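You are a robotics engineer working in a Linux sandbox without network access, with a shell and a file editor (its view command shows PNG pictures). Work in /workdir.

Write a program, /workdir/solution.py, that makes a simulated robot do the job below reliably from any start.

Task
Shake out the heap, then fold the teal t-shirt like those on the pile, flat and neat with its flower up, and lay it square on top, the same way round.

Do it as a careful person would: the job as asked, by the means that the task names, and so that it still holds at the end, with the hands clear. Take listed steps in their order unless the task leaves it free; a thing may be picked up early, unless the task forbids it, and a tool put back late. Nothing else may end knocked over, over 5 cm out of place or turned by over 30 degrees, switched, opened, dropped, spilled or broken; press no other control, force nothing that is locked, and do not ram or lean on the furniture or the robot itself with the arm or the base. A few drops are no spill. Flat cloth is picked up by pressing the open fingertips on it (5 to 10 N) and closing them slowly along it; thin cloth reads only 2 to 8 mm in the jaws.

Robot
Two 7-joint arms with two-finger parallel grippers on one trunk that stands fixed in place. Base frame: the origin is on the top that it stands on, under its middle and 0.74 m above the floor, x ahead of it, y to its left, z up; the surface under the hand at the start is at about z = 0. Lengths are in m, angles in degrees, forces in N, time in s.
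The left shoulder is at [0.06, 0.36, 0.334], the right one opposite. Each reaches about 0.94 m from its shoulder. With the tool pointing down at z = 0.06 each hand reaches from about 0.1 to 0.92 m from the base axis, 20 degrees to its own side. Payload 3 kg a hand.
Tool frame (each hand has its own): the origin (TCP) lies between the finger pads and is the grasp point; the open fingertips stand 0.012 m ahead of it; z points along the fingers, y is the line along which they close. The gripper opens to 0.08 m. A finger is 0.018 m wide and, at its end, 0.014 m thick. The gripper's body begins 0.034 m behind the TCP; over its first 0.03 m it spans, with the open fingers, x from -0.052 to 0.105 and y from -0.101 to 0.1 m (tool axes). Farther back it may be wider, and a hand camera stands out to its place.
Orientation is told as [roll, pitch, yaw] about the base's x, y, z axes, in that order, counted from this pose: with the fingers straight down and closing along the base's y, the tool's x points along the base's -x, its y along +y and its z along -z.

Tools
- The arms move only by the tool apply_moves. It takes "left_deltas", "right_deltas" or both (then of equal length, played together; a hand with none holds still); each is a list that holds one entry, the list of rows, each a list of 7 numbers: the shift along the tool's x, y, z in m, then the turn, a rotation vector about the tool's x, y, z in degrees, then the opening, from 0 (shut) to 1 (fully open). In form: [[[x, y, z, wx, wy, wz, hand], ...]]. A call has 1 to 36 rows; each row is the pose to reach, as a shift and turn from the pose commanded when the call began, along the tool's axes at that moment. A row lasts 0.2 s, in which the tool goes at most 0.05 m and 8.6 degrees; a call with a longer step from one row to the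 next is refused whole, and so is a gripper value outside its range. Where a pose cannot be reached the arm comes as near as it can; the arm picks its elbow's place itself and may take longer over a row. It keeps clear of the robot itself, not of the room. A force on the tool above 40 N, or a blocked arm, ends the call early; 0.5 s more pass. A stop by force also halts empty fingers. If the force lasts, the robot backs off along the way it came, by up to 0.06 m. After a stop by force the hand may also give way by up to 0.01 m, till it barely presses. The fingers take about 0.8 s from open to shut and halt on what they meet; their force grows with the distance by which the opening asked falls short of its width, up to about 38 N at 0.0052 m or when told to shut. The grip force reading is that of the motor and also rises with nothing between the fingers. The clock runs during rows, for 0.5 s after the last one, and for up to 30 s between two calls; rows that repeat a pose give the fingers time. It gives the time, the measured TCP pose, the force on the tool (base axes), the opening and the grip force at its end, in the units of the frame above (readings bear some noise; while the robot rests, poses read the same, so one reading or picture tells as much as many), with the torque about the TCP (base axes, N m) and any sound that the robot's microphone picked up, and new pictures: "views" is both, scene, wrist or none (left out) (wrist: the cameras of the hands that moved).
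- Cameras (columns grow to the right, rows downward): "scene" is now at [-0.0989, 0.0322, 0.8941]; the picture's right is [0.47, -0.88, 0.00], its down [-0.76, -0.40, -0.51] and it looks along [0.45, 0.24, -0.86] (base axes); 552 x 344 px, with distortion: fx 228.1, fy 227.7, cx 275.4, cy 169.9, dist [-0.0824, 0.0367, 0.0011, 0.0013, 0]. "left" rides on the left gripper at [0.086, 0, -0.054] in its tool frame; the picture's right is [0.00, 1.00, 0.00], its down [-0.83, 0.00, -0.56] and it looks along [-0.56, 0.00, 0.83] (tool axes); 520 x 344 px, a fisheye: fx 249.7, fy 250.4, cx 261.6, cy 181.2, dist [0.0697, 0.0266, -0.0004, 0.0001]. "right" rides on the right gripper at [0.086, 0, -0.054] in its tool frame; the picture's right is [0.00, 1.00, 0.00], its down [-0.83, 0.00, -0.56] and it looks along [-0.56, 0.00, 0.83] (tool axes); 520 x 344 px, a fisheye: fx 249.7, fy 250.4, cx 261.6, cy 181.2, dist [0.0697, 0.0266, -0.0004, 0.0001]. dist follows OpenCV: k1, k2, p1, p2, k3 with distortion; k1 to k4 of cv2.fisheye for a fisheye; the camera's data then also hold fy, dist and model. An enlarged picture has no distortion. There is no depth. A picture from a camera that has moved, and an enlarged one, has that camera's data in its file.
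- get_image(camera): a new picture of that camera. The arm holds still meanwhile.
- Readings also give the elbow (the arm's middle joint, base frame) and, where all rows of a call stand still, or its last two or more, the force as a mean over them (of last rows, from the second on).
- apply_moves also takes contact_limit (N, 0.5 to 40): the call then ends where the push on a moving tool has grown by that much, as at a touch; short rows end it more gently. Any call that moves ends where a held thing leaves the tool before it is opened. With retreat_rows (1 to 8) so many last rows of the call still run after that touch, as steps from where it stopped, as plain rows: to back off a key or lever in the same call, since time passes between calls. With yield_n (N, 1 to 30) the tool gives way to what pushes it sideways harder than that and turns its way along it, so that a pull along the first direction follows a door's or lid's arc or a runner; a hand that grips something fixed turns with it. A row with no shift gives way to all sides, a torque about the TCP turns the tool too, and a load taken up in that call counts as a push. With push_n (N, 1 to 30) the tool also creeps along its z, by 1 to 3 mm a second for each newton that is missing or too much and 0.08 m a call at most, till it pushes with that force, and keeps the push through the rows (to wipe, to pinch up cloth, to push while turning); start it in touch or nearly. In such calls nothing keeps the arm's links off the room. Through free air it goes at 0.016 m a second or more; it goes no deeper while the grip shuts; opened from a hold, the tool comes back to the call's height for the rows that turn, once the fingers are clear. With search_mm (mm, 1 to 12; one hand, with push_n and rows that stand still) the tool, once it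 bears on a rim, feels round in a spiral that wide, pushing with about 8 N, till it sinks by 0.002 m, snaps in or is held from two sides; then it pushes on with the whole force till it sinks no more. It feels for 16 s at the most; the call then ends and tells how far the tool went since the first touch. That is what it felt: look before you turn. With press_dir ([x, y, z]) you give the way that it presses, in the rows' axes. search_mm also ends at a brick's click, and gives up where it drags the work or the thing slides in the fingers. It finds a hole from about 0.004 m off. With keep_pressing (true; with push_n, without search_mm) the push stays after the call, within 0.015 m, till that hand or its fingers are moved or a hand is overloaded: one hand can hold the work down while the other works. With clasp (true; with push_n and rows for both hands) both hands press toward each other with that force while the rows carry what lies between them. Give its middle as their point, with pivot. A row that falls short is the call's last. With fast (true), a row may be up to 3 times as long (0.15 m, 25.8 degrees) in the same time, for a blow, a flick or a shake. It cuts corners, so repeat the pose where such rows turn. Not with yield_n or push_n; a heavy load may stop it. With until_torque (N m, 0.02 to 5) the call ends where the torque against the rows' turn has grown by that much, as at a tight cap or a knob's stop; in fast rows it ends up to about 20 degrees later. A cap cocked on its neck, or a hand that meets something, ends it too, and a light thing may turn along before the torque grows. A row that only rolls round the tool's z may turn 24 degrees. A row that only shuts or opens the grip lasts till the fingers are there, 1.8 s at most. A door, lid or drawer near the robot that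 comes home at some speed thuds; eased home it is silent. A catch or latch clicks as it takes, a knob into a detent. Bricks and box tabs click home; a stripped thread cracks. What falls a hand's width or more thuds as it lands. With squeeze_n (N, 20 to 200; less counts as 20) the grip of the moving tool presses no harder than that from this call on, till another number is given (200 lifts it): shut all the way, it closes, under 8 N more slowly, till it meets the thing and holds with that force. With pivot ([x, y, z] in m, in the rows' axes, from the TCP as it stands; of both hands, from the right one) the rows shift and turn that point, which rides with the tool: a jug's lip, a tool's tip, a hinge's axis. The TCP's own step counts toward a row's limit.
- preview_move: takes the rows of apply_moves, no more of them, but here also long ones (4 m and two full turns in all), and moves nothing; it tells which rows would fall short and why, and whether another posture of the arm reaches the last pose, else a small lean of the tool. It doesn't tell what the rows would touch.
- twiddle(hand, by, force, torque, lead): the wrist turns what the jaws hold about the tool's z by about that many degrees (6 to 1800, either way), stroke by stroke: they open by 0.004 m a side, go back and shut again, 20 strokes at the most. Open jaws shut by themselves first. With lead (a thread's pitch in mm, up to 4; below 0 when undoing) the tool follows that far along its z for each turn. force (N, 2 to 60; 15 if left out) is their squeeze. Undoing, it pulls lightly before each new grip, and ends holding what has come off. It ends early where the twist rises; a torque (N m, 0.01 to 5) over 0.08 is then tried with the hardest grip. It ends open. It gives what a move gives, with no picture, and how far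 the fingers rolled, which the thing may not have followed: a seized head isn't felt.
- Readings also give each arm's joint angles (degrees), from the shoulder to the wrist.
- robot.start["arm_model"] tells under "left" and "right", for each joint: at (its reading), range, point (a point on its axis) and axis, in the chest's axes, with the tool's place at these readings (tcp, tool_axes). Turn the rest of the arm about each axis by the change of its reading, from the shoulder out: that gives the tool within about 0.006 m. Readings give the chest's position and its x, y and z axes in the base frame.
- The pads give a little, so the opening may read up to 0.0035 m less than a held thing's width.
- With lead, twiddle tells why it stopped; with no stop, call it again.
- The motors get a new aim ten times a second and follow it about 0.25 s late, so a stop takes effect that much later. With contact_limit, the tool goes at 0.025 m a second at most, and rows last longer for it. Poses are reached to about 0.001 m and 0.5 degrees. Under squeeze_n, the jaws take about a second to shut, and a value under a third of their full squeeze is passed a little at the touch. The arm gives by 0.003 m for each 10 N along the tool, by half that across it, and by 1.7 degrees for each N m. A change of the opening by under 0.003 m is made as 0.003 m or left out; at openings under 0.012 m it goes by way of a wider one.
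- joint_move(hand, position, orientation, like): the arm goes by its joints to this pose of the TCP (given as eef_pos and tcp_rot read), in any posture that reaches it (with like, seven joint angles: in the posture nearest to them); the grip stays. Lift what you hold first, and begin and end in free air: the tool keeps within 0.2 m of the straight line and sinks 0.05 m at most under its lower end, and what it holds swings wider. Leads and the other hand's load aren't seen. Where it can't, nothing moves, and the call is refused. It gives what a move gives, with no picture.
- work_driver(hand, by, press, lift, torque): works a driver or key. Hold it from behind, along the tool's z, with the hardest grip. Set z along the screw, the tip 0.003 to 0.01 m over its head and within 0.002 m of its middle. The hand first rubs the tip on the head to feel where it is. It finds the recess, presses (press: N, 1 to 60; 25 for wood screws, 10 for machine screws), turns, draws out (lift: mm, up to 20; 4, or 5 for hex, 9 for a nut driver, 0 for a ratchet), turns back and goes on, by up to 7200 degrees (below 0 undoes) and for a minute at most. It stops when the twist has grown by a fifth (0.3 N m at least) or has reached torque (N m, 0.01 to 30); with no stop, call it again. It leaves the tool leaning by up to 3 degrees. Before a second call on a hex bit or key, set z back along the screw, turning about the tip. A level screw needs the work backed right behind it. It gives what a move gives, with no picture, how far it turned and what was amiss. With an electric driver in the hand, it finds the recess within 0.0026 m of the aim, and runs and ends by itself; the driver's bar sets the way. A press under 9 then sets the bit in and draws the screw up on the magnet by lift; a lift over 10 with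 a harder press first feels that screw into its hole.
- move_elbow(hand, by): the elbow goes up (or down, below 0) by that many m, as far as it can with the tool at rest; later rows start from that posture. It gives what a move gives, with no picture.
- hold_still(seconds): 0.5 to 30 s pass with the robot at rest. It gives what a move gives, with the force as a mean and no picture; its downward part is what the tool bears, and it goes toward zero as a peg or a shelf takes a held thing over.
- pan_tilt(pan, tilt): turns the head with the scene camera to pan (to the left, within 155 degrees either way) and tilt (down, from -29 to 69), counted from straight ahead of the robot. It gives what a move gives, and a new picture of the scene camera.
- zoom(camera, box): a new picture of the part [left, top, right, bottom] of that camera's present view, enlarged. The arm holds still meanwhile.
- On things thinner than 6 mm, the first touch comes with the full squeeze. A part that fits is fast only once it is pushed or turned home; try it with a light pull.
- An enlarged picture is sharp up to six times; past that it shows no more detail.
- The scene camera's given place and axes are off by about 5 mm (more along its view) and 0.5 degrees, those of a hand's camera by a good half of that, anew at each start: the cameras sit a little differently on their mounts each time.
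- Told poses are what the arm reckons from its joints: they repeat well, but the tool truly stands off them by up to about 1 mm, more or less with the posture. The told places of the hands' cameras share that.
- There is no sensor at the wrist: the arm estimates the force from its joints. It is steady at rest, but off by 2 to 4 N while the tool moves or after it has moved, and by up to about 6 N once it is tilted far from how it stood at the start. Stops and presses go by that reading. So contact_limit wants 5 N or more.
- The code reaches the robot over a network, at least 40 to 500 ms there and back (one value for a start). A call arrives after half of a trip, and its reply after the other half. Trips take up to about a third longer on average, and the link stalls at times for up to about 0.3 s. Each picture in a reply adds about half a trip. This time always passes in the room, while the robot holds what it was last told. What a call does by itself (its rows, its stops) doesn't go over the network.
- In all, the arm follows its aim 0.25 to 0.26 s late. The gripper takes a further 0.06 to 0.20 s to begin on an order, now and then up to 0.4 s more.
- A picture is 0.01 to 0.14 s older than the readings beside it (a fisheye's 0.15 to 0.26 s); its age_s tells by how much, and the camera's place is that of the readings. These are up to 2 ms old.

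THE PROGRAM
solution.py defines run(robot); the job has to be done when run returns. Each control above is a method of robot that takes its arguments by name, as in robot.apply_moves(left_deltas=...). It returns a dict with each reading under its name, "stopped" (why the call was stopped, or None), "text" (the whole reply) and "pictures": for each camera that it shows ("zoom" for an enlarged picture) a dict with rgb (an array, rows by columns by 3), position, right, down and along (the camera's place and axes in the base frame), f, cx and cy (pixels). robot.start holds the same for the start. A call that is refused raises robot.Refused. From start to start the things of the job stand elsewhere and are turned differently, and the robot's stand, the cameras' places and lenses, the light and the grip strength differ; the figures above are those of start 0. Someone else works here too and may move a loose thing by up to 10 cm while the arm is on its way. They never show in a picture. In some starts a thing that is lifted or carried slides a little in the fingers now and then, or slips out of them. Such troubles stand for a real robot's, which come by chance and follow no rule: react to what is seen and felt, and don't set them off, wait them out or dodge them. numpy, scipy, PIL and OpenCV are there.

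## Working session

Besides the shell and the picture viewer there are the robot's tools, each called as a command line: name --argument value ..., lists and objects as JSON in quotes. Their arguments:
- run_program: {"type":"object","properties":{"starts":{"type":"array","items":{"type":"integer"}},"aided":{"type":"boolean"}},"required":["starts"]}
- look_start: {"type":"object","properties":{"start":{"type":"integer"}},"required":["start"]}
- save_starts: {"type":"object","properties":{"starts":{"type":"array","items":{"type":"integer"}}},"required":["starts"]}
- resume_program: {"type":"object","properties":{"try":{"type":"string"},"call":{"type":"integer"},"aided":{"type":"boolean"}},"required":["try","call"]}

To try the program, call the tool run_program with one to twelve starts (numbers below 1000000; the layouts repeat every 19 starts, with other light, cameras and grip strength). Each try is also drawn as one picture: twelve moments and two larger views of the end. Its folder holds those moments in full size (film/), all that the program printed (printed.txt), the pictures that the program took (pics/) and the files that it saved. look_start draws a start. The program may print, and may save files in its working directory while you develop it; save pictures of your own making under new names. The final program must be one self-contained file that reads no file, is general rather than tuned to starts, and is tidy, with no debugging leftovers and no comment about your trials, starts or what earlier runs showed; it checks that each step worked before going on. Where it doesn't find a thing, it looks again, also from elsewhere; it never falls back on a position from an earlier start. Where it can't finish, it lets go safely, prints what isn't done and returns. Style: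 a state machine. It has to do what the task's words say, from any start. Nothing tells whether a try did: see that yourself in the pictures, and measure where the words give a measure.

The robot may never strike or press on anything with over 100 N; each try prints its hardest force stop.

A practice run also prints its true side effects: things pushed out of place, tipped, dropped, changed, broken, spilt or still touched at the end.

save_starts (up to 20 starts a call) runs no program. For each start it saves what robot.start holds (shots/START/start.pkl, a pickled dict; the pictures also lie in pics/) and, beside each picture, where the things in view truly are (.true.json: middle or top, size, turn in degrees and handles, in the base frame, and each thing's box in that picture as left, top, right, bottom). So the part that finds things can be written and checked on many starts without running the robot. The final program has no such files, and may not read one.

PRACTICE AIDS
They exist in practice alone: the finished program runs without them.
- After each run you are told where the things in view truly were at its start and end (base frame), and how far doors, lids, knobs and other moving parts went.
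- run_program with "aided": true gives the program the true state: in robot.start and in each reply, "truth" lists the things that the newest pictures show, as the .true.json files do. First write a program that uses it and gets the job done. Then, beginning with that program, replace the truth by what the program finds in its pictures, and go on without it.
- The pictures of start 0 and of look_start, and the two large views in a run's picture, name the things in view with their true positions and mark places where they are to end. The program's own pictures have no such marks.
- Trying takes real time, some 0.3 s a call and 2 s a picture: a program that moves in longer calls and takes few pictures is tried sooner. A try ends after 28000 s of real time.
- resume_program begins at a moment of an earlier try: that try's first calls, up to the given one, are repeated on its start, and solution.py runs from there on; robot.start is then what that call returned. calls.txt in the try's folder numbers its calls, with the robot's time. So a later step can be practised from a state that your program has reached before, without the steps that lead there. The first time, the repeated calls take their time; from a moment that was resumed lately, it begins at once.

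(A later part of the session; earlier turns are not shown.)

View /workdir/pics/m.png

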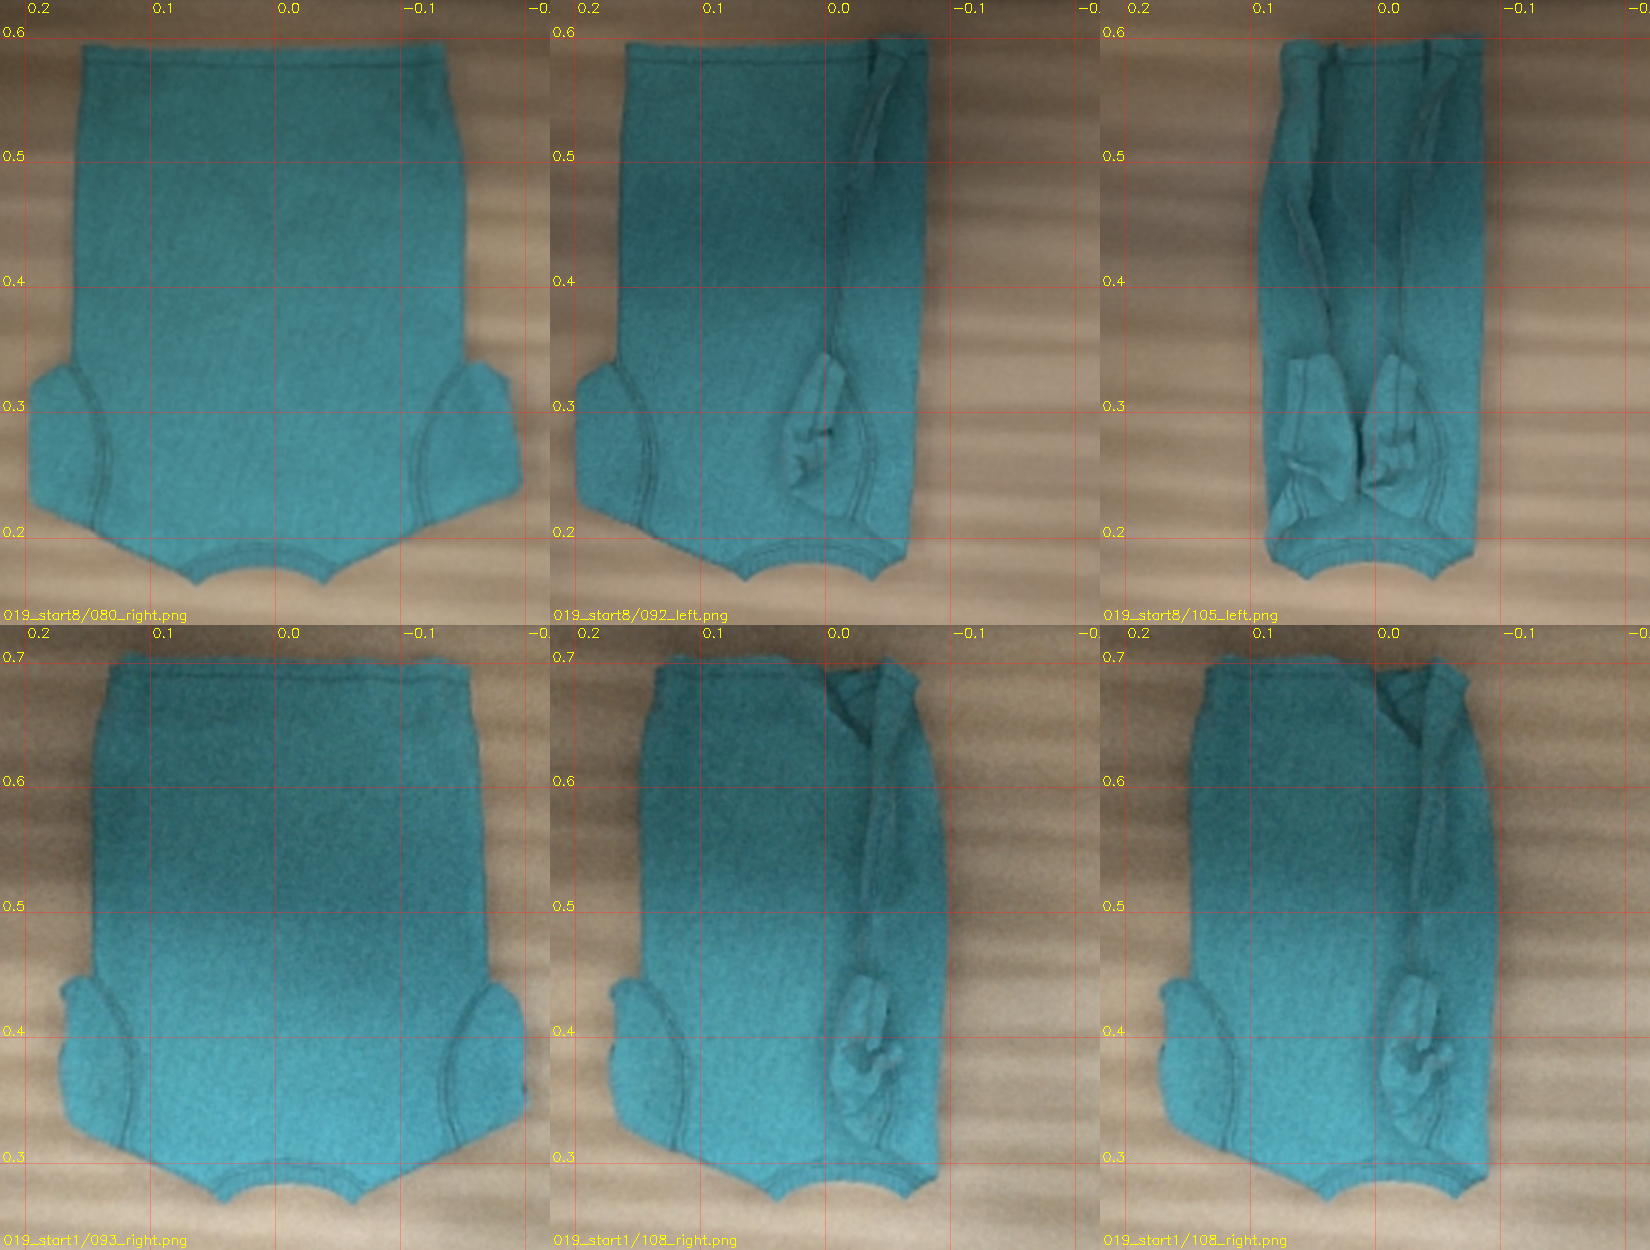

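```bash
cd /workdir; ls; ls dev src; wc -l src/*.py; cat src/p1.py
```

```text
dev
log.txt
pics
runs
shots
solution.py
src
src_v1
start0
tools_summ.py
dev:
all.sh
balls.py
base.py
build.py
cam.py
core.py
e1.py
e2.py
e3.py
e4.py
e5.py
e6.py
e7.py
e8.py
e9.py
hook.py
hook2.py
hull.py
k1.py
k2.py
k3.py
k4.py
k5.py
kb.py
kin.py
last.sh
lg.sh
mock.py
model.py
mont.py
r1.py
r2.py
r3.py
r4.py
r5.py
rb.py
show.sh
stop.py
t_arm.py
t_mask.py
t_table.py
tops.py
tv.py
x.py

src:
p1.py
p2.py
p3.py
  408 src/p1.py
  324 src/p2.py
  717 src/p3.py
 1449 total
"""Shakes out a heaped t-shirt, folds it like those on the pile and lays it on top of them.

The heap is lifted and passed from hand to hand by its lowest tip until it hangs by two corners.
It is then spread by those, by its sleeves and by its hem, so that it lies flat and face down with
its collar toward the robot. Both sides are folded in, the collar end is folded over the hem, and
the packet is drawn onto the pile by a corner. Lengths are in m, angles in degrees.
"""

import itertools
import math
from dataclasses import dataclass

import cv2
import numpy as np
from scipy.spatial.distance import cdist
from scipy.spatial.transform import Rotation

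HANDS = ("left", "right")
SIDE = {"left": 1.0, "right": -1.0}
OTHER = {"left": "right", "right": "left"}
AHEAD, ACROSS, UP = np.eye(3)
TOOL_DOWN = np.diag([-1.0, 1.0, -1.0])
JAW = 0.08
FINGERTIP = 0.012
HAND_CAMERA = np.array([0.086, 0.0, -0.054])


class Trouble(Exception):
    """A step did not work out."""


# ---------------------------------------------------------------- geometry

def unit(v):
    v = np.asarray(v, float)
    return v / (np.linalg.norm(v) + 1e-12)


def heading(deg):
    return np.array([math.cos(math.radians(deg)), math.sin(math.radians(deg))])


def angle_of(v):
    return math.degrees(math.atan2(v[1], v[0]))


def wrap(deg):
    return (deg + 180.0) % 360.0 - 180.0


def left_of(v):
    return np.array([-v[1], v[0]])


def at(xy, z):
    return np.array([xy[0], xy[1], z], float)


def turn(axis, deg):
    return Rotation.from_rotvec(unit(axis) * math.radians(deg)).as_matrix()


def turned(v, deg):
    return v * math.cos(math.radians(deg)) + left_of(v) * math.sin(math.radians(deg))


def blend(a, b, share):
    return a @ Rotation.from_rotvec(share * Rotation.from_matrix(a.T @ b).as_rotvec()).as_matrix()


def down(yaw=0.0, tilt=0.0):
    """Fingers down, closing across the heading yaw; a tilt points them toward the camera's side."""
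    return turn(UP, yaw) @ TOOL_DOWN @ turn(ACROSS, tilt)


def leaning(yaw, lean):
    """Fingers down, the wrist leaning over by the level vector lean."""
    return turn(at(left_of(lean), 0.0), np.linalg.norm(lean)) @ down(yaw)


def level(azimuth, rise):
    """Fingers about level and side by side, the camera on top."""
    z = at(heading(azimuth) * math.cos(math.radians(rise)), math.sin(math.radians(rise)))
    y = unit(np.cross(z, UP))
    return np.column_stack([np.cross(y, z), y, z])


def yaw_of(axes):
    return wrap(angle_of(axes[:, 1]) - 90.0)


def tip_height(axes):
    """How high the grasp point stands when the fingertips touch."""
    return -FINGERTIP * axes[2, 2] + 0.009 * abs(axes[2, 0])


@dataclass
class Frame:
    """A place and a direction on the table, with a length along it and a width across."""

    origin: np.ndarray
    along: np.ndarray
    length: float = 0.0
    width: float = 0.0

    def point(self, u, v=0.0):
        return self.origin + u * self.along + v * left_of(self.along)

    def middle(self):
        return self.point(self.length / 2)

    def moved(self, pivot, to, spin):
        """The rectangle once its point pivot has gone to a place and it has turned about that."""
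        return Frame(to + turned(self.origin - pivot, spin), turned(self.along, spin), self.length, self.width)

    def local(self, points):
        d = np.asarray(points)[..., :2] - self.origin
        return d @ self.along, d @ left_of(self.along)

    def corners(self, margin=0.0):
        half = self.width / 2 + margin
        ends = -margin, self.length + margin
        return np.array([self.point(ends[i], s * half) for i, s in ((0, 1), (0, -1), (1, -1), (1, 1))])

    def outside(self, points):
        """How far the points lie outside the rectangle."""
        u, v = self.local(points)
        return np.hypot(np.maximum(np.abs(u - self.length / 2) - self.length / 2, 0),
                        np.maximum(np.abs(v) - self.width / 2, 0))


# ---------------------------------------------------------------- cameras

def project(pic, points):
    d = np.asarray(points, float) - pic["position"]
    x, y, z = d @ pic["right"], d @ pic["down"], d @ pic["along"]
    k = pic.get("dist")
    if pic.get("model") == "fisheye":
        r = np.hypot(x, y) + 1e-12
        a = np.arctan2(r, z)
        a2 = np.minimum(a * a, 3.0)
        s = a * (1 + a2 * (k[0] + a2 * (k[1] + a2 * (k[2] + a2 * k[3])))) / r
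        u, v = x * s, y * s
    else:
        z = np.maximum(z, 1e-3)
        u, v = x / z, y / z
        if k is not None:
            r2 = np.minimum(u * u + v * v, 2.5)
            s = 1 + r2 * (k[0] + r2 * (k[1] + r2 * k[4]))
            u, v = (u * s + 2 * k[2] * u * v + k[3] * (r2 + 2 * u * u),
                    v * s + k[2] * (r2 + 2 * v * v) + 2 * k[3] * u * v)
    return np.stack([pic["f"] * u + pic["cx"], pic.get("fy", pic["f"]) * v + pic["cy"]], -1)


def rays(pic, pixels):
    pixels = np.asarray(pixels, float).reshape(-1, 1, 2)
    lens = np.array([[pic["f"], 0, pic["cx"]], [0, pic.get("fy", pic["f"]), pic["cy"]], [0, 0, 1.0]])
    k = None if pic.get("dist") is None else np.asarray(pic["dist"], float)
    undo = cv2.fisheye.undistortPoints if pic.get("model") == "fisheye" else cv2.undistortPoints
    n = undo(pixels, lens, k).reshape(-1, 2)
    d = n[:, :1] * pic["right"] + n[:, 1:] * pic["down"] + pic["along"]
    return d / np.linalg.norm(d, axis=1, keepdims=True)


def on_plane(pic, pixels, point, normal=UP):
    d = rays(pic, pixels)
    return pic["position"] + d * (((point - pic["position"]) @ normal) / (d @ normal))[:, None]


def crossing(origins, directions):
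    """The point nearest to some rays, and by how much the worst of them misses it."""
    across = [np.eye(3) - np.outer(d, d) for d in directions]
    p = np.linalg.solve(sum(across) + 1e-9 * np.eye(3), sum(a @ o for a, o in zip(across, origins)))
    return p, max(np.linalg.norm(a @ (p - o)) for a, o in zip(across, origins))


def sample(image, pixels):
    u, v = np.rint(pixels[..., 0]).astype(int), np.rint(pixels[..., 1]).astype(int)
    inside = (u >= 0) & (v >= 0) & (u < image.shape[1]) & (v < image.shape[0])
    return np.where(inside, image[v.clip(0, image.shape[0] - 1), u.clip(0, image.shape[1] - 1)], 0)


def disc(radius):
    return cv2.getStructuringElement(cv2.MORPH_ELLIPSE, (2 * radius + 1,) * 2)


def teal(rgb):
    r, g, b = cv2.split(cv2.GaussianBlur(rgb.astype(np.float32), (0, 0), 0.8))
    cyan = np.minimum(g, b)
    mask = (r < 0.72 * g - 2) & (r < 0.78 * b - 2) & (b < 1.5 * g) & (g < 1.5 * b)
    mask |= (cyan > 240) & (r < cyan - 30)
    return cv2.morphologyEx(mask.astype(np.uint8), cv2.MORPH_OPEN, np.ones((2, 2), np.uint8))


def outlines(mask):
    mask = cv2.morphologyEx(mask, cv2.MORPH_CLOSE, disc(2))
    found, _ = cv2.findContours(mask, cv2.RETR_EXTERNAL, cv2.CHAIN_APPROX_NONE)
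    return sorted((c[:, 0] for c in found), key=lambda c: -cv2.contourArea(c))


def filled(outline, shape):
    return cv2.fillPoly(np.zeros(shape[:2], np.uint8), [outline], 1)


def printed(pic, outline):
    """The pixels inside an outline that are much redder than the cloth: the flower."""
    inside = cv2.erode(filled(outline, pic["rgb"].shape), disc(3)) > 0
    red, green = (pic["rgb"][..., i].astype(np.float32) for i in (0, 1))
    if not inside.any():
        return np.zeros((0, 2))
    bright = red > max(1.7 * np.median(red[inside]), 0.6 * np.median(green[inside]))
    return np.argwhere(inside & bright & (red > 0.75 * green))[:, ::-1].astype(float)


# ---------------------------------------------------------------- the table and what lies on it

def table_edges(views):
    """The far and the left edge of the top, each None if unseen: the lines where its warm colour ends."""
    xs, ys = np.arange(0.2, 1.2, 0.005), np.arange(-0.35, 1.2, 0.005)
    grid = np.stack(np.meshgrid(xs, ys, [0.0], indexing="ij"), -1)[:, :, 0]
    middle = np.ix_(xs < 0.55, ys < 0.3)
    drops = np.zeros((2, len(xs), len(ys)))
    for pic in views:
        colour = np.log(cv2.GaussianBlur(pic["rgb"].astype(np.float32), (0, 0), 0.8) + 4)
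        pixels = project(pic, grid)
        seen = sample(np.ones(colour.shape[:2]), pixels) > 0
        warmth = sample(colour[..., 0] + colour[..., 1] - 2 * colour[..., 2], pixels)
        if seen[middle].mean() < 0.3:
            continue
        wood = np.median(warmth[middle][seen[middle]])
        for axis in (0, 1):
            before, after = (np.mean([np.roll(warmth, s * k, axis) for k in (1, 2, 3, 4)], 0) for s in (1, -1))
            valid = np.roll(seen, 4, axis) & np.roll(seen, -4, axis) & (before > wood - 0.25)
            drops[axis] = np.maximum(drops[axis], np.clip(before - after - 0.1, 0, 0.2) * valid)

    def strongest(drop, places):
        score = np.convolve(drop, [1, 2, 3, 2, 1], "same") * (places > 0.45) * (places < 1.15)
        return float(places[np.argmax(score)]) if score.max() > 0.18 else None

    far = strongest(drops[0][:, ys < 0.35].mean(1), xs)
    return far, far and strongest(drops[1][xs < far].mean(0), ys)


class Patch:
    """A piece of teal cloth that lies at about the height z, as one picture shows it."""

    def __init__(self, pic, outline, z):
        self.pic, self.outline, self.z = pic, outline, z
        self.edge = on_plane(pic, outline, z * UP)[:, :2]
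        moments = cv2.moments(self.edge.astype(np.float32))
        self.area = moments["m00"]
        self.centre = np.array([moments["m10"], moments["m01"]]) / max(self.area, 1e-9)
        self.mask = filled(outline, pic["rgb"].shape)
        self.whole = bool((outline > 1).all() and (outline < np.array(self.mask.shape[::-1]) - 2).all())
        self.flower_pixels = printed(pic, outline)
        self.flower_area = self.area * len(self.flower_pixels) / self.mask.sum()

    def flower(self):
        """The middle of the flower, if all of it shows."""
        if self.flower_area < 0.0008:
            return None
        return on_plane(self.pic, self.flower_pixels, self.z * UP)[:, :2].mean(0)

    def flowers(self):
        """The middle of each flower that shows whole, and the heading of one of its five petals."""
        points = on_plane(self.pic, self.flower_pixels, self.z * UP)[:, :2] if len(self.flower_pixels) else []
        found, share = [], self.flower_area / max(len(points), 1)
        while len(points) * share > 0.0006:
            middle = points[np.argmax((cdist(points[::5], points) < 0.045).sum(1)) * 5]
            for _ in range(4):
                near = np.linalg.norm(points - middle, axis=1) < 0.055
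                middle = points[near].mean(0)
            offsets = (points[near] - middle) @ [1, 1j]
            petals = np.sum(np.abs(offsets) ** 3 * np.exp(5j * np.angle(offsets))) / np.sum(np.abs(offsets) ** 3)
            if near.sum() * share > 0.0006 and abs(petals) > 0.15:
                found.append((middle, np.angle(petals, deg=True) / 5))
            points = points[~near]
        return found

    def covers(self, points):
        points = np.asarray(points)
        return sample(self.mask, project(self.pic, np.insert(points, 2, self.z, axis=-1))) > 0

    def inward(self, point, reach=0.05):
        """The direction from a point of the edge into the cloth."""
        grid = np.mgrid[-1:1.01:0.1, -1:1.01:0.1].reshape(2, -1).T * reach
        grid = grid[np.hypot(*grid.T) <= reach]
        inside = grid[self.covers(point + grid)]
        return unit(inside.mean(0) if len(inside) else self.centre - point)

    def thickest(self):
        """The point that lies farthest from the edge."""
        depth = cv2.distanceTransform(self.mask, cv2.DIST_L2, 3)
        return on_plane(self.pic, np.unravel_index(np.argmax(depth), depth.shape)[::-1], self.z * UP)[0, :2]

    def box(self, toward):
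        """The smallest rectangle round the cloth, along the side nearest to the direction toward."""
        angle = cv2.minAreaRect(self.edge.astype(np.float32))[2]
        along = max((heading(angle + k) for k in (0, 90, 180, 270)), key=lambda d: d @ toward)
        u, v = self.edge @ along, self.edge @ left_of(along)
        return Frame(u.min() * along + (v.min() + v.max()) / 2 * left_of(along), along, np.ptp(u), np.ptp(v))

    def sides(self, frame, u):
        """Where the cloth ends on the right and on the left at u along the frame."""
        us, vs = frame.local(self.edge)
        near = vs[np.abs(us - u) < 0.005]
        return (near.min(), near.max()) if len(near) else (0.0, 0.0)

    def end(self, frame, v):
        """Where the cloth begins along the frame at v across it."""
        us, vs = frame.local(self.edge)
        near = us[np.abs(vs - v) < 0.005]
        return near.min() if len(near) else np.nan


def patches(pic, z, bounds, skip=None):
    """The pieces of teal cloth within the bounds, the largest first; skip is a rectangle to leave out."""
    mask = teal(pic["rgb"])
    where = np.argwhere(mask)
    if len(where):
        place = on_plane(pic, where[:, ::-1], z * UP)
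        wrong = (bounds.outside(place) > 0) | ((place - pic["position"]) @ pic["along"] < 0)
        if skip is not None:
            wrong |= skip.outside(place) < 0.02
        mask[tuple(where[wrong].T)] = 0
    found = [Patch(pic, c, z) for c in outlines(mask)[:5] if cv2.contourArea(c) > 20]
    return sorted((p for p in found if p.area > 0.001), key=lambda p: -p.area)


def as_folded(patch):
    """The frame of a folded shirt from its fold to its collar, if the patch is one with its flower up."""
    flower = patch.flower()
    if flower is None or not patch.whole:
        return None
    box = patch.box(AHEAD[:2])
    box = patch.box(box.middle() - flower)
    square = patch.area > 0.84 * box.length * box.width
    sized = 0.17 < box.length < 0.28 and 0.13 < box.width < 0.24
    return box if square and sized and abs(box.local(flower)[1]) < 0.025 else None


def as_body(patch, toward, reach):
    """The frame of a shirt from the middle of its hem, if it lies open for so far that way from the hem."""
    frame = Frame(patch.centre, unit(toward))
    steps = np.arange(0.05, reach, 0.01)
    for _ in range(3):
        hem = np.array([patch.end(frame, v) for v in np.arange(-0.1, 0.101, 0.02)])
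        if np.isnan(hem).any():
            return None
        frame.origin = frame.point(np.median(hem))
        sides = np.array([patch.sides(frame, u) for u in steps])
        slope, offset = np.polyfit(steps, sides.mean(1), 1)
        frame = Frame(frame.point(0, offset), unit(frame.along + np.clip(slope, -0.3, 0.3) * left_of(frame.along)))
    widths = sides[:, 1] - sides[:, 0]
    frame.width, frame.length = np.median(widths), frame.local(patch.edge)[0].max()
    straight = np.abs(hem - np.polyval(np.polyfit(range(len(hem)), hem, 1), range(len(hem)))).max() < 0.015
    even = 0.25 < widths.min() and widths.max() < 0.36 and np.ptp(widths) < 0.06
    return frame if straight and even and np.ptp(hem) < 0.06 else None


# ---------------------------------------------------------------- hanging cloth

def hanging_outline(pic, grip):
    """The outline of the teal patch that lies most along the plumb line under the grip."""
    plumb = project(pic, grip - np.linspace(0.03, 0.4, 38)[:, None] * UP)
    best, most = None, 0
    for c in outlines(teal(pic["rgb"]))[:4]:
        if cv2.contourArea(c) > 400:
            score = sample(cv2.dilate(filled(c, pic["rgb"].shape), disc(12)), plumb).sum()
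            if score > most:
                best, most = c, score
    return best


def low_tips(pic, outline, grip):
    """Rays to the downward tips of a hanging outline, the lowest first."""
    z = on_plane(pic, outline, grip, unit((grip - pic["position"]) * [1, 1, 0]))[:, 2]
    around = np.min([np.roll(z, k) for k in range(-18, 19)], axis=0)
    tips = [i for i in np.argsort(z) if z[i] <= around[i] and z[i] < z.min() + 0.06]
    return [rays(pic, outline[(np.abs(outline - outline[i]).max(1) < 12) & (z < z[i] + 0.002)].mean(0))[0]
            for i in tips[:4]]


def lowest_tip(scene, a, b, grip):
    """The middle of the cloth just over the lowest tip that hangs from the grip, from two hand views."""
    edges = [hanging_outline(p, grip) for p in (scene, a, b)]
    if any(e is None for e in edges):
        return None
    masks = [filled(e, p["rgb"].shape) for e, p in zip(edges, (scene, a, b))]
    loose = cv2.dilate(masks[0], disc(10))
    found = []
    for i, ray_a in enumerate(low_tips(a, edges[1], grip)):
        for j, ray_b in enumerate(low_tips(b, edges[2], grip)):
            p, gap = crossing([a["position"], b["position"]], [ray_a, ray_b])
            off = np.linalg.norm((p - grip)[:2])
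            unseen = 1 - sample(loose, project(scene, p))
            if gap < 0.012 and off < 0.16:
                found.append((p[2] + 4 * gap + 0.004 * (i + j) + max(0, off - 0.1) + 0.03 * unseen, p))
    if not found:
        return None
    tip = middle = min(found, key=lambda f: f[0])[1]
    grid = np.mgrid[-0.03:0.0301:0.002, -0.03:0.0301:0.002].reshape(2, -1).T
    grid = grid[np.hypot(*grid.T) < 0.03]
    for rise in (0.008, 0.015, 0.022):
        cut = np.column_stack([middle[:2] + grid * (0.4 + 25 * rise), np.full(len(grid), tip[2] + rise)])
        inside = (sample(masks[1], project(a, cut)) > 0) & (sample(masks[2], project(b, cut)) > 0)
        middle = cut[inside].mean(0) if inside.any() else at(middle, tip[2] + rise)
    return middle
```

```bash
cd /workdir; cat src/p2.py
```

```text
# ---------------------------------------------------------------- the arms and the room

# Balls round an upright arm: link, then ahead of its base, toward the other arm, up, and radius.
HULL = np.array([
    (0, 0, 0, 0.05, 0.09), (0, 0, 0, 0.15, 0.07), (1, 0, 0, 0.24, 0.06), (1, 0, -0.07, 0.334, 0.062),
    (2, 0, 0.07, 0.334, 0.062), (2, 0, 0, 0.45, 0.06), (2, 0, 0, 0.52, 0.06), (3, 0, 0, 0.58, 0.058),
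    (3, 0.082, 0.055, 0.65, 0.058), (4, 0.082, -0.055, 0.65, 0.058), (4, 0, 0, 0.73, 0.06),
    (5, 0, 0, 0.81, 0.058), (5, 0, 0.045, 0.86, 0.05), (5, 0, 0.08, 0.91, 0.035), (5, 0, 0.09, 0.97, 0.035),
    (5, 0, 0.075, 1.034, 0.052), (6, 0, 0, 1.034, 0.05), (6, -0.088, 0, 0.995, 0.05),
    (6, -0.088, 0, 1.05, 0.05), (7, -0.088, 0, 1.11, 0.047), (7, -0.088, 0.075, 1.175, 0.031),
    (7, -0.088, -0.075, 1.175, 0.031), (7, -0.088, 0.028, 1.173, 0.033), (7, -0.088, -0.028, 1.173, 0.033),
    (7, -0.002, 0, 1.18, 0.025)])
LINK, RADIUS = HULL[:, 0].astype(int), HULL[:, 4]
TRUNK, WRIST = LINK <= 2, HULL[:, 3] > 0.95
MAST = np.array([(0.04, 0, 0.0, 0.045)] + [(-0.02 - 0.1 * z, 0, z, 0.035) for z in np.arange(0.05, 0.9, 0.08)])


def gap(a, radii_a, b, radii_b):
    """The least room between two sets of balls."""
    distance = np.linalg.norm(a[..., :, None, :] - b[..., None, :, :], axis=-1)
    return (distance - radii_a[:, None] - radii_b).min((-2, -1))


def crowding(room, plenty):
    """The cost of having less room than plenty; having none is out of the question."""
    return np.where(room < 0, math.inf, 600 * np.maximum(plenty - room, 0))


class Arm:
    """A kinematic model of one arm that works on many postures at once."""

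    def __init__(self, start, hand):
        model = start["arm_model"][hand]
        chest, axes = np.array(start["chest position"]), np.array(start["chest axes"])
        self.zero = np.array(model["at"], float)
        self.low, self.high = np.array(model["range"], float).T
        self.points = chest + np.array(model["point"]) @ axes
        self.spins = np.array([unit(a) for a in np.array(model["axis"]) @ axes])
        self.cross = [np.cross(np.eye(3), a) for a in self.spins]
        self.tcp, self.tool = chest + np.array(model["tcp"]) @ axes, (np.array(model["tool_axes"]) @ axes).T
        self.shoulder, self.side = self.points[0, :2], SIDE[hand]
        turns, shifts = self.links(np.zeros((1, 7)))
        upright = HULL[:, 1:4] * [1, -self.side, 1] + at(self.shoulder, 0.0)
        self.hull = np.einsum("bji,bj->bi", turns[0, LINK], upright - shifts[0, LINK])

    def links(self, q):
        angles = np.radians(q - self.zero)[..., None, None]
        turns, shifts = [np.tile(np.eye(3), (len(q), 1, 1))], [np.zeros((len(q), 3))]
        for i, k in enumerate(self.cross):
            pivot = turns[-1] @ self.points[i] + shifts[-1]
            turns.append(turns[-1] @ (np.eye(3) + np.sin(angles[:, i]) * k + (1 - np.cos(angles[:, i])) * (k @ k)))
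            shifts.append(pivot - turns[-1] @ self.points[i])
        return np.stack(turns, 1), np.stack(shifts, 1)

    def tool_at(self, q):
        turns, shifts = self.links(q)
        return list(zip(turns[:, 7] @ self.tcp + shifts[:, 7], turns[:, 7] @ self.tool))

    def upright(self, place, axes):
        """The posture with the elbow on top that reaches a pose."""
        azimuth = -self.side * angle_of(place[:2] - self.shoulder)
        return self.solve(np.array([[azimuth, -25.0, 0.0, 140.0, 0.0, 65.0, azimuth]]), place[None], axes[None], 20)[0][0]

    def balls(self, q):
        turns, shifts = self.links(q)
        return np.einsum("nbij,bj->nbi", turns[:, LINK], self.hull) + shifts[:, LINK]

    def solve(self, q, places, axes, rounds=5):
        """The postures nearest to q that reach the poses, and by how much they fall short."""
        for left in range(rounds, -1, -1):
            turns, shifts = self.links(q)
            tcp = turns[:, 7] @ self.tcp + shifts[:, 7]
            twist = Rotation.from_matrix(axes @ (turns[:, 7] @ self.tool).transpose(0, 2, 1)).as_rotvec()
            error = np.hstack([places - tcp, 0.3 * twist])
            if left == 0 or np.abs(error).max() < 0.001:
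                return q, np.linalg.norm(error, axis=1)
            spins = np.einsum("nkij,kj->nki", turns[:, :7], self.spins)
            pivots = np.einsum("nkij,kj->nki", turns[:, :7], self.points) + shifts[:, :7]
            jacobian = np.concatenate([np.cross(spins, tcp[:, None] - pivots), 0.3 * spins], -1)
            for _ in range(2):
                square = jacobian.transpose(0, 2, 1) @ jacobian + 1e-4 * np.eye(6)
                step = np.degrees(jacobian @ np.linalg.solve(square, error[..., None]))[..., 0]
                jacobian[((q <= self.low + 1) & (step < 0)) | ((q >= self.high - 1) & (step > 0))] = 0
            step *= np.minimum(1, 20 / (np.abs(step).max(1, keepdims=True) + 1e-9))
            q = np.clip(q + step, self.low + 1, self.high - 1)


@dataclass
class Room:
    """What the arms have to keep off: walls at the far and the left edge, a sill, the top, the pile.

    Until they are measured, the walls are taken to stand as near as the home poses allow.
    """

    far: float = 0.6
    left: float = 0.54
    pile: Frame = None
    pile_top: float = 0.0

    def bounds(self):
        return Frame(np.array([-0.12, self.left - 0.8]), AHEAD[:2], self.far + 0.12, 1.6)

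    def to_walls(self, balls):
        x, y, z = np.moveaxis(balls, -1, 0)
        sill = np.hypot(np.maximum(self.far - 0.055 - x, 0), np.maximum(np.abs(z - 0.171) - 0.016, 0))
        return (np.minimum(np.minimum(self.far - x, self.left - y), sill) - RADIUS).min(-1)

    def to_ground(self, balls):
        room = balls[..., 2]
        if self.pile:
            room = np.minimum(room, np.hypot(self.pile.outside(balls), np.maximum(room - self.pile_top, 0)))
        return (room - RADIUS)[..., ~TRUNK].min(-1)


class Rig:
    """The two arms: tracks their poses, vets ways for them and turns those into rows.

    A way is a list of (place, axes, opening) in the base frame, where None or a missing entry
    keeps the value before; the hands pass the points of their ways in step.
    """

    def __init__(self, robot):
        self.robot = robot
        self.now = robot.start
        self.room = Room()
        self.arms = {h: Arm(robot.start, h) for h in HANDS}
        self.pose = {h: self.measured(h) for h in HANDS}
        self.grip = {h: 1.0 if self.width(h) > 0.015 else 0.0 for h in HANDS}

    def measured(self, hand):
        rotation = Rotation.from_euler("xyz", self.now[hand + "_tcp_rot"], degrees=True).as_matrix()
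        return np.array(self.now[hand + "_eef_pos"], float), rotation @ TOOL_DOWN

    def place(self, hand):
        return self.pose[hand][0].copy()

    def axes(self, hand):
        return self.pose[hand][1]

    def joints(self, hand):
        return np.array(self.now[hand + "_joint angles"], float)

    def width(self, hand):
        return self.now[hand + "_gripper_width"]

    def holds(self, hand):
        return self.grip[hand] == 0.0 and self.width(hand) > 0.0008

    def call(self, tool, **options):
        try:
            reply = getattr(self.robot, tool)(**options)
        except self.robot.Refused as refusal:
            raise Trouble(f"{tool} was refused ({refusal})") from refusal
        if "left_eef_pos" in reply:
            self.now = reply
        return reply

    def picture(self, camera):
        return self.call("get_image", camera=camera)["pictures"][camera]

    def head_view(self, pan, tilt):
        return self.call("pan_tilt", pan=float(pan), tilt=float(tilt))["pictures"]["scene"]

    def close_view(self):
        return self.call("zoom", camera="scene", box=[76, 0, 476, 280])["pictures"]["zoom"]

    def knots(self, hand, way, count):
        knots = [(*self.pose[hand], self.grip[hand])]
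        for point in list(way) + [()] * (count - len(way)):
            knots.append(tuple(o if n is None else n for o, n in zip(knots[-1], (*point, None, None, None))))
        return knots

    def rehearse(self, offers):
        """For each hand and each of its ways: the hull along it, the room that it has, and its strain."""
        count = max(len(way) for ways in offers.values() for way in ways)
        tracks, steps = {}, np.ones(count)
        for hand in HANDS:
            knots = [self.knots(hand, way, count) for way in offers.get(hand, [[]])]
            places, axes = (np.array([[k[i] for k in way] for way in knots], float) for i in (0, 1))
            spins = Rotation.from_matrix((axes[:, :-1].swapaxes(2, 3) @ axes[:, 1:]).reshape(-1, 3, 3))
            spins = spins.as_rotvec().reshape(len(knots), count, 3)
            tracks[hand] = places, axes, spins
            steps = np.max([steps, np.linalg.norm(np.diff(places, axis=1), axis=2).max(0) / 0.06,
                            np.linalg.norm(spins, axis=2).max(0) / 0.35], 0)
        results = {}
        for hand, (places, axes, spins) in tracks.items():
            arm, q = self.arms[hand], np.tile(self.joints(hand), (len(places), 1))
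            postures, misses = [q], []
            for i, n in enumerate(np.ceil(steps).astype(int)):
                for s in np.arange(1, n + 1) / n:
                    q, miss = arm.solve(q, (1 - s) * places[:, i] + s * places[:, i + 1],
                                        axes[:, i] @ Rotation.from_rotvec(s * spins[:, i]).as_matrix())
                    postures.append(q)
                    misses.append(miss)
            q = np.stack(postures, 1)
            balls = arm.balls(q.reshape(-1, 7)).reshape(len(q), -1, len(HULL), 3)
            rooms = np.array([self.room.to_walls(balls) - 0.015,
                              gap(balls[:, :, WRIST], RADIUS[WRIST], balls[:, :, TRUNK], RADIUS[TRUNK]) - 0.02,
                              gap(balls[:, :, WRIST], RADIUS[WRIST], MAST[:, :3], MAST[:, 3]) - 0.01,
                              3 * self.room.to_ground(balls)])
            lacking = np.minimum(rooms[..., :1] - 0.002, 0)
            travel = np.minimum(q - arm.low, arm.high - q)[:, 1:].min((1, 2))
            whirl, wrist = np.abs(np.diff(q, axis=1)).max((1, 2)), q[:, 1:, 5].min(1)
            strain = (2 * np.maximum(12 - travel, 0) + np.maximum(whirl - 30, 0) + np.maximum(14 - wrist, 0)
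                      + crowding(0.05 - 15 * np.max(misses, 0), 0.02))
            results[hand] = balls, (rooms - lacking)[..., 1:].min((0, 2)), strain
        return results

    def choose(self, offers):
        """Of the (cost, way) offered for each hand, the cheapest ways that leave room; None if there are none."""
        results = self.rehearse({h: [way for _, way in o] for h, o in offers.items()})
        picks, costs, hulls = [], [], []
        for hand, (balls, room, strain) in results.items():
            cost = np.zeros(1)
            if hand in offers:
                cost = np.array([c for c, _ in offers[hand]]) + strain + crowding(room, 0.02)
            picks.append([i for i in np.argsort(cost)[:120] if cost[i] < math.inf])
            costs.append(cost[picks[-1]])
            hulls.append(balls[picks[-1]])
        if not all(picks):
            return None
        left, right = hulls
        wanted = min(0.03, gap(left[0, 0], RADIUS, right[0, 0], RADIUS) - 0.004)
        costs, extra, seen = costs[0][:, None] + costs[1], 0.0, set()
        while (costs + extra).min() < math.inf:
            i, j = np.unravel_index(np.argmin(costs + extra), costs.shape)
            moment = 1 + np.argmin(gap(left[i, 1:], RADIUS, right[j, 1:], RADIUS))
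            if moment in seen:
                return {h: offers[h][pick[k]][1] for h, pick, k in zip(HANDS, picks, (i, j)) if h in offers}
            seen.add(moment)
            rooms = np.array([gap(hull, RADIUS, right[:, moment], RADIUS) for hull in left[:, moment]])
            extra = np.maximum(extra, crowding(rooms - wanted, 0.025))
        return None

    def safe(self, ways):
        results = self.rehearse({h: [way] for h, way in ways.items()})
        between = gap(results["left"][0][0], RADIUS, results["right"][0][0], RADIUS)
        return between.min() > min(0.012, between[0] - 0.006) and all(results[h][1][0] > -0.015 for h in ways)

    def rows(self, ways, speed, ease):
        """The poses along the ways, one for each row, with gentler ends for a greater ease."""
        count = max(len(way) for way in ways.values())
        knots = {h: self.knots(h, way, count) for h, way in ways.items()}
        spins = {h: [Rotation.from_matrix(a[1].T @ b[1]).as_rotvec() for a, b in zip(k, k[1:])] for h, k in knots.items()}
        times = np.cumsum([0.0] + [
            max(max(0.2, np.linalg.norm(np.subtract(k[i + 1][0], k[i][0])) / (0.2 * speed),
                    np.linalg.norm(spins[h][i]) / (0.2 * max(0.72, 2.9 * speed))) for h, k in knots.items())
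            for i in range(count)])
        steps = math.ceil(times[-1])
        paths = {h: [] for h in ways}
        for t in np.cumsum(np.convolve(np.full(steps, times[-1] / steps), np.full(ease, 1 / ease))):
            i = min(int(np.searchsorted(times, t, "right")) - 1, count - 1)
            s = min(1.0, (t - times[i]) / (times[i + 1] - times[i]))
            for h, k in knots.items():
                paths[h].append((np.add(k[i][0], s * np.subtract(k[i + 1][0], k[i][0])),
                                 k[i][1] @ Rotation.from_rotvec(s * spins[h][i]).as_matrix(), k[i + 1][2]))
        return paths

    def play(self, paths, **options):
        """Runs equally long lists of poses, one a row, and checks that the hands arrive with their loads."""
        loaded = [h for h, path in paths.items() if self.holds(h) and path[-1][2] == 0.0]
        for first in range(0, len(next(iter(paths.values()))), 36):
            parts = {h: path[first:first + 36] for h, path in paths.items()}
            rows = {}
            for hand, part in parts.items():
                p0, r0 = self.pose[hand]
                rows[hand + "_deltas"] = [[
                    [*map(float, r0.T @ (p - p0)), *map(float, Rotation.from_matrix(r0.T @ r).as_rotvec(degrees=True)),
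                     float(opening)] for p, r, opening in part]]
            stopped = self.call("apply_moves", **rows, **options)["stopped"]
            pressed, astray = "push_n" in options, []
            for hand, part in parts.items():
                p, r, self.grip[hand] = part[-1]
                off = np.linalg.norm(self.measured(hand)[0] - p)
                self.pose[hand] = self.measured(hand) if stopped or pressed or off > 0.008 else (p, r)
                if off > 0.03 and not pressed:
                    astray.append(hand)
            if stopped:
                raise Trouble(f"a move was stopped ({stopped})")
            if astray:
                raise Trouble(f"the {astray[0]} hand did not get to its place")
            if not all(self.holds(h) for h in loaded):
                raise Trouble("the shirt slipped out of the fingers")

    def move(self, ways, speed=0.245, ease=2, rest=0, **options):
        if not self.safe(ways):
            raise Trouble("there is no room for a move")
        if speed > 0.245:
            options["fast"] = True
        self.play({h: p + p[-1:] * rest for h, p in self.rows(ways, speed, ease).items()}, **options)

    def set_jaws(self, hands, opening):
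        self.play({h: [(*self.pose[h], opening / JAW)] for h in hands})

    def clear_swing(self, hand, goal):
        """Whether an arm has room to go by its joints to a posture."""
        balls = self.arms[hand].balls(np.linspace(self.joints(hand), goal, 16))
        other = self.arms[OTHER[hand]].balls(self.joints(OTHER[hand])[None])
        rooms = np.array([self.room.to_walls(balls) - 0.01, self.room.to_ground(balls), gap(balls, RADIUS, other, RADIUS) - 0.02])
        return bool((rooms > np.minimum(rooms[:, :1] - 0.002, 0)).all())

    def swing(self, hand, place, axes):
        """Brings an arm by its joints to the upright posture for a pose, if there is room; tells whether it is there."""
        goal = self.arms[hand].upright(place, axes)
        if np.abs(goal - self.joints(hand)).max() < 15 and np.linalg.norm(place - self.place(hand)) < 0.01:
            return True
        if not self.clear_swing(hand, goal):
            return False
        angles = Rotation.from_matrix(axes @ TOOL_DOWN).as_euler("xyz", degrees=True)
        self.call("joint_move", hand=hand, position=place.tolist(), orientation=angles.tolist(), like=goal.tolist())
        self.pose[hand] = self.measured(hand)
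        return True

    def raise_elbows(self, hands):
        """Brings wandered elbows back to the top with the tools at rest; tells whether any was moved."""
        raised = False
        for hand in hands:
            goal = self.arms[hand].upright(*self.pose[hand])
            if np.abs(goal - self.joints(hand)).max() > 12 and self.clear_swing(hand, goal):
                self.call("move_elbow", hand=hand, by=0.3)
                raised = True
        return raised
```

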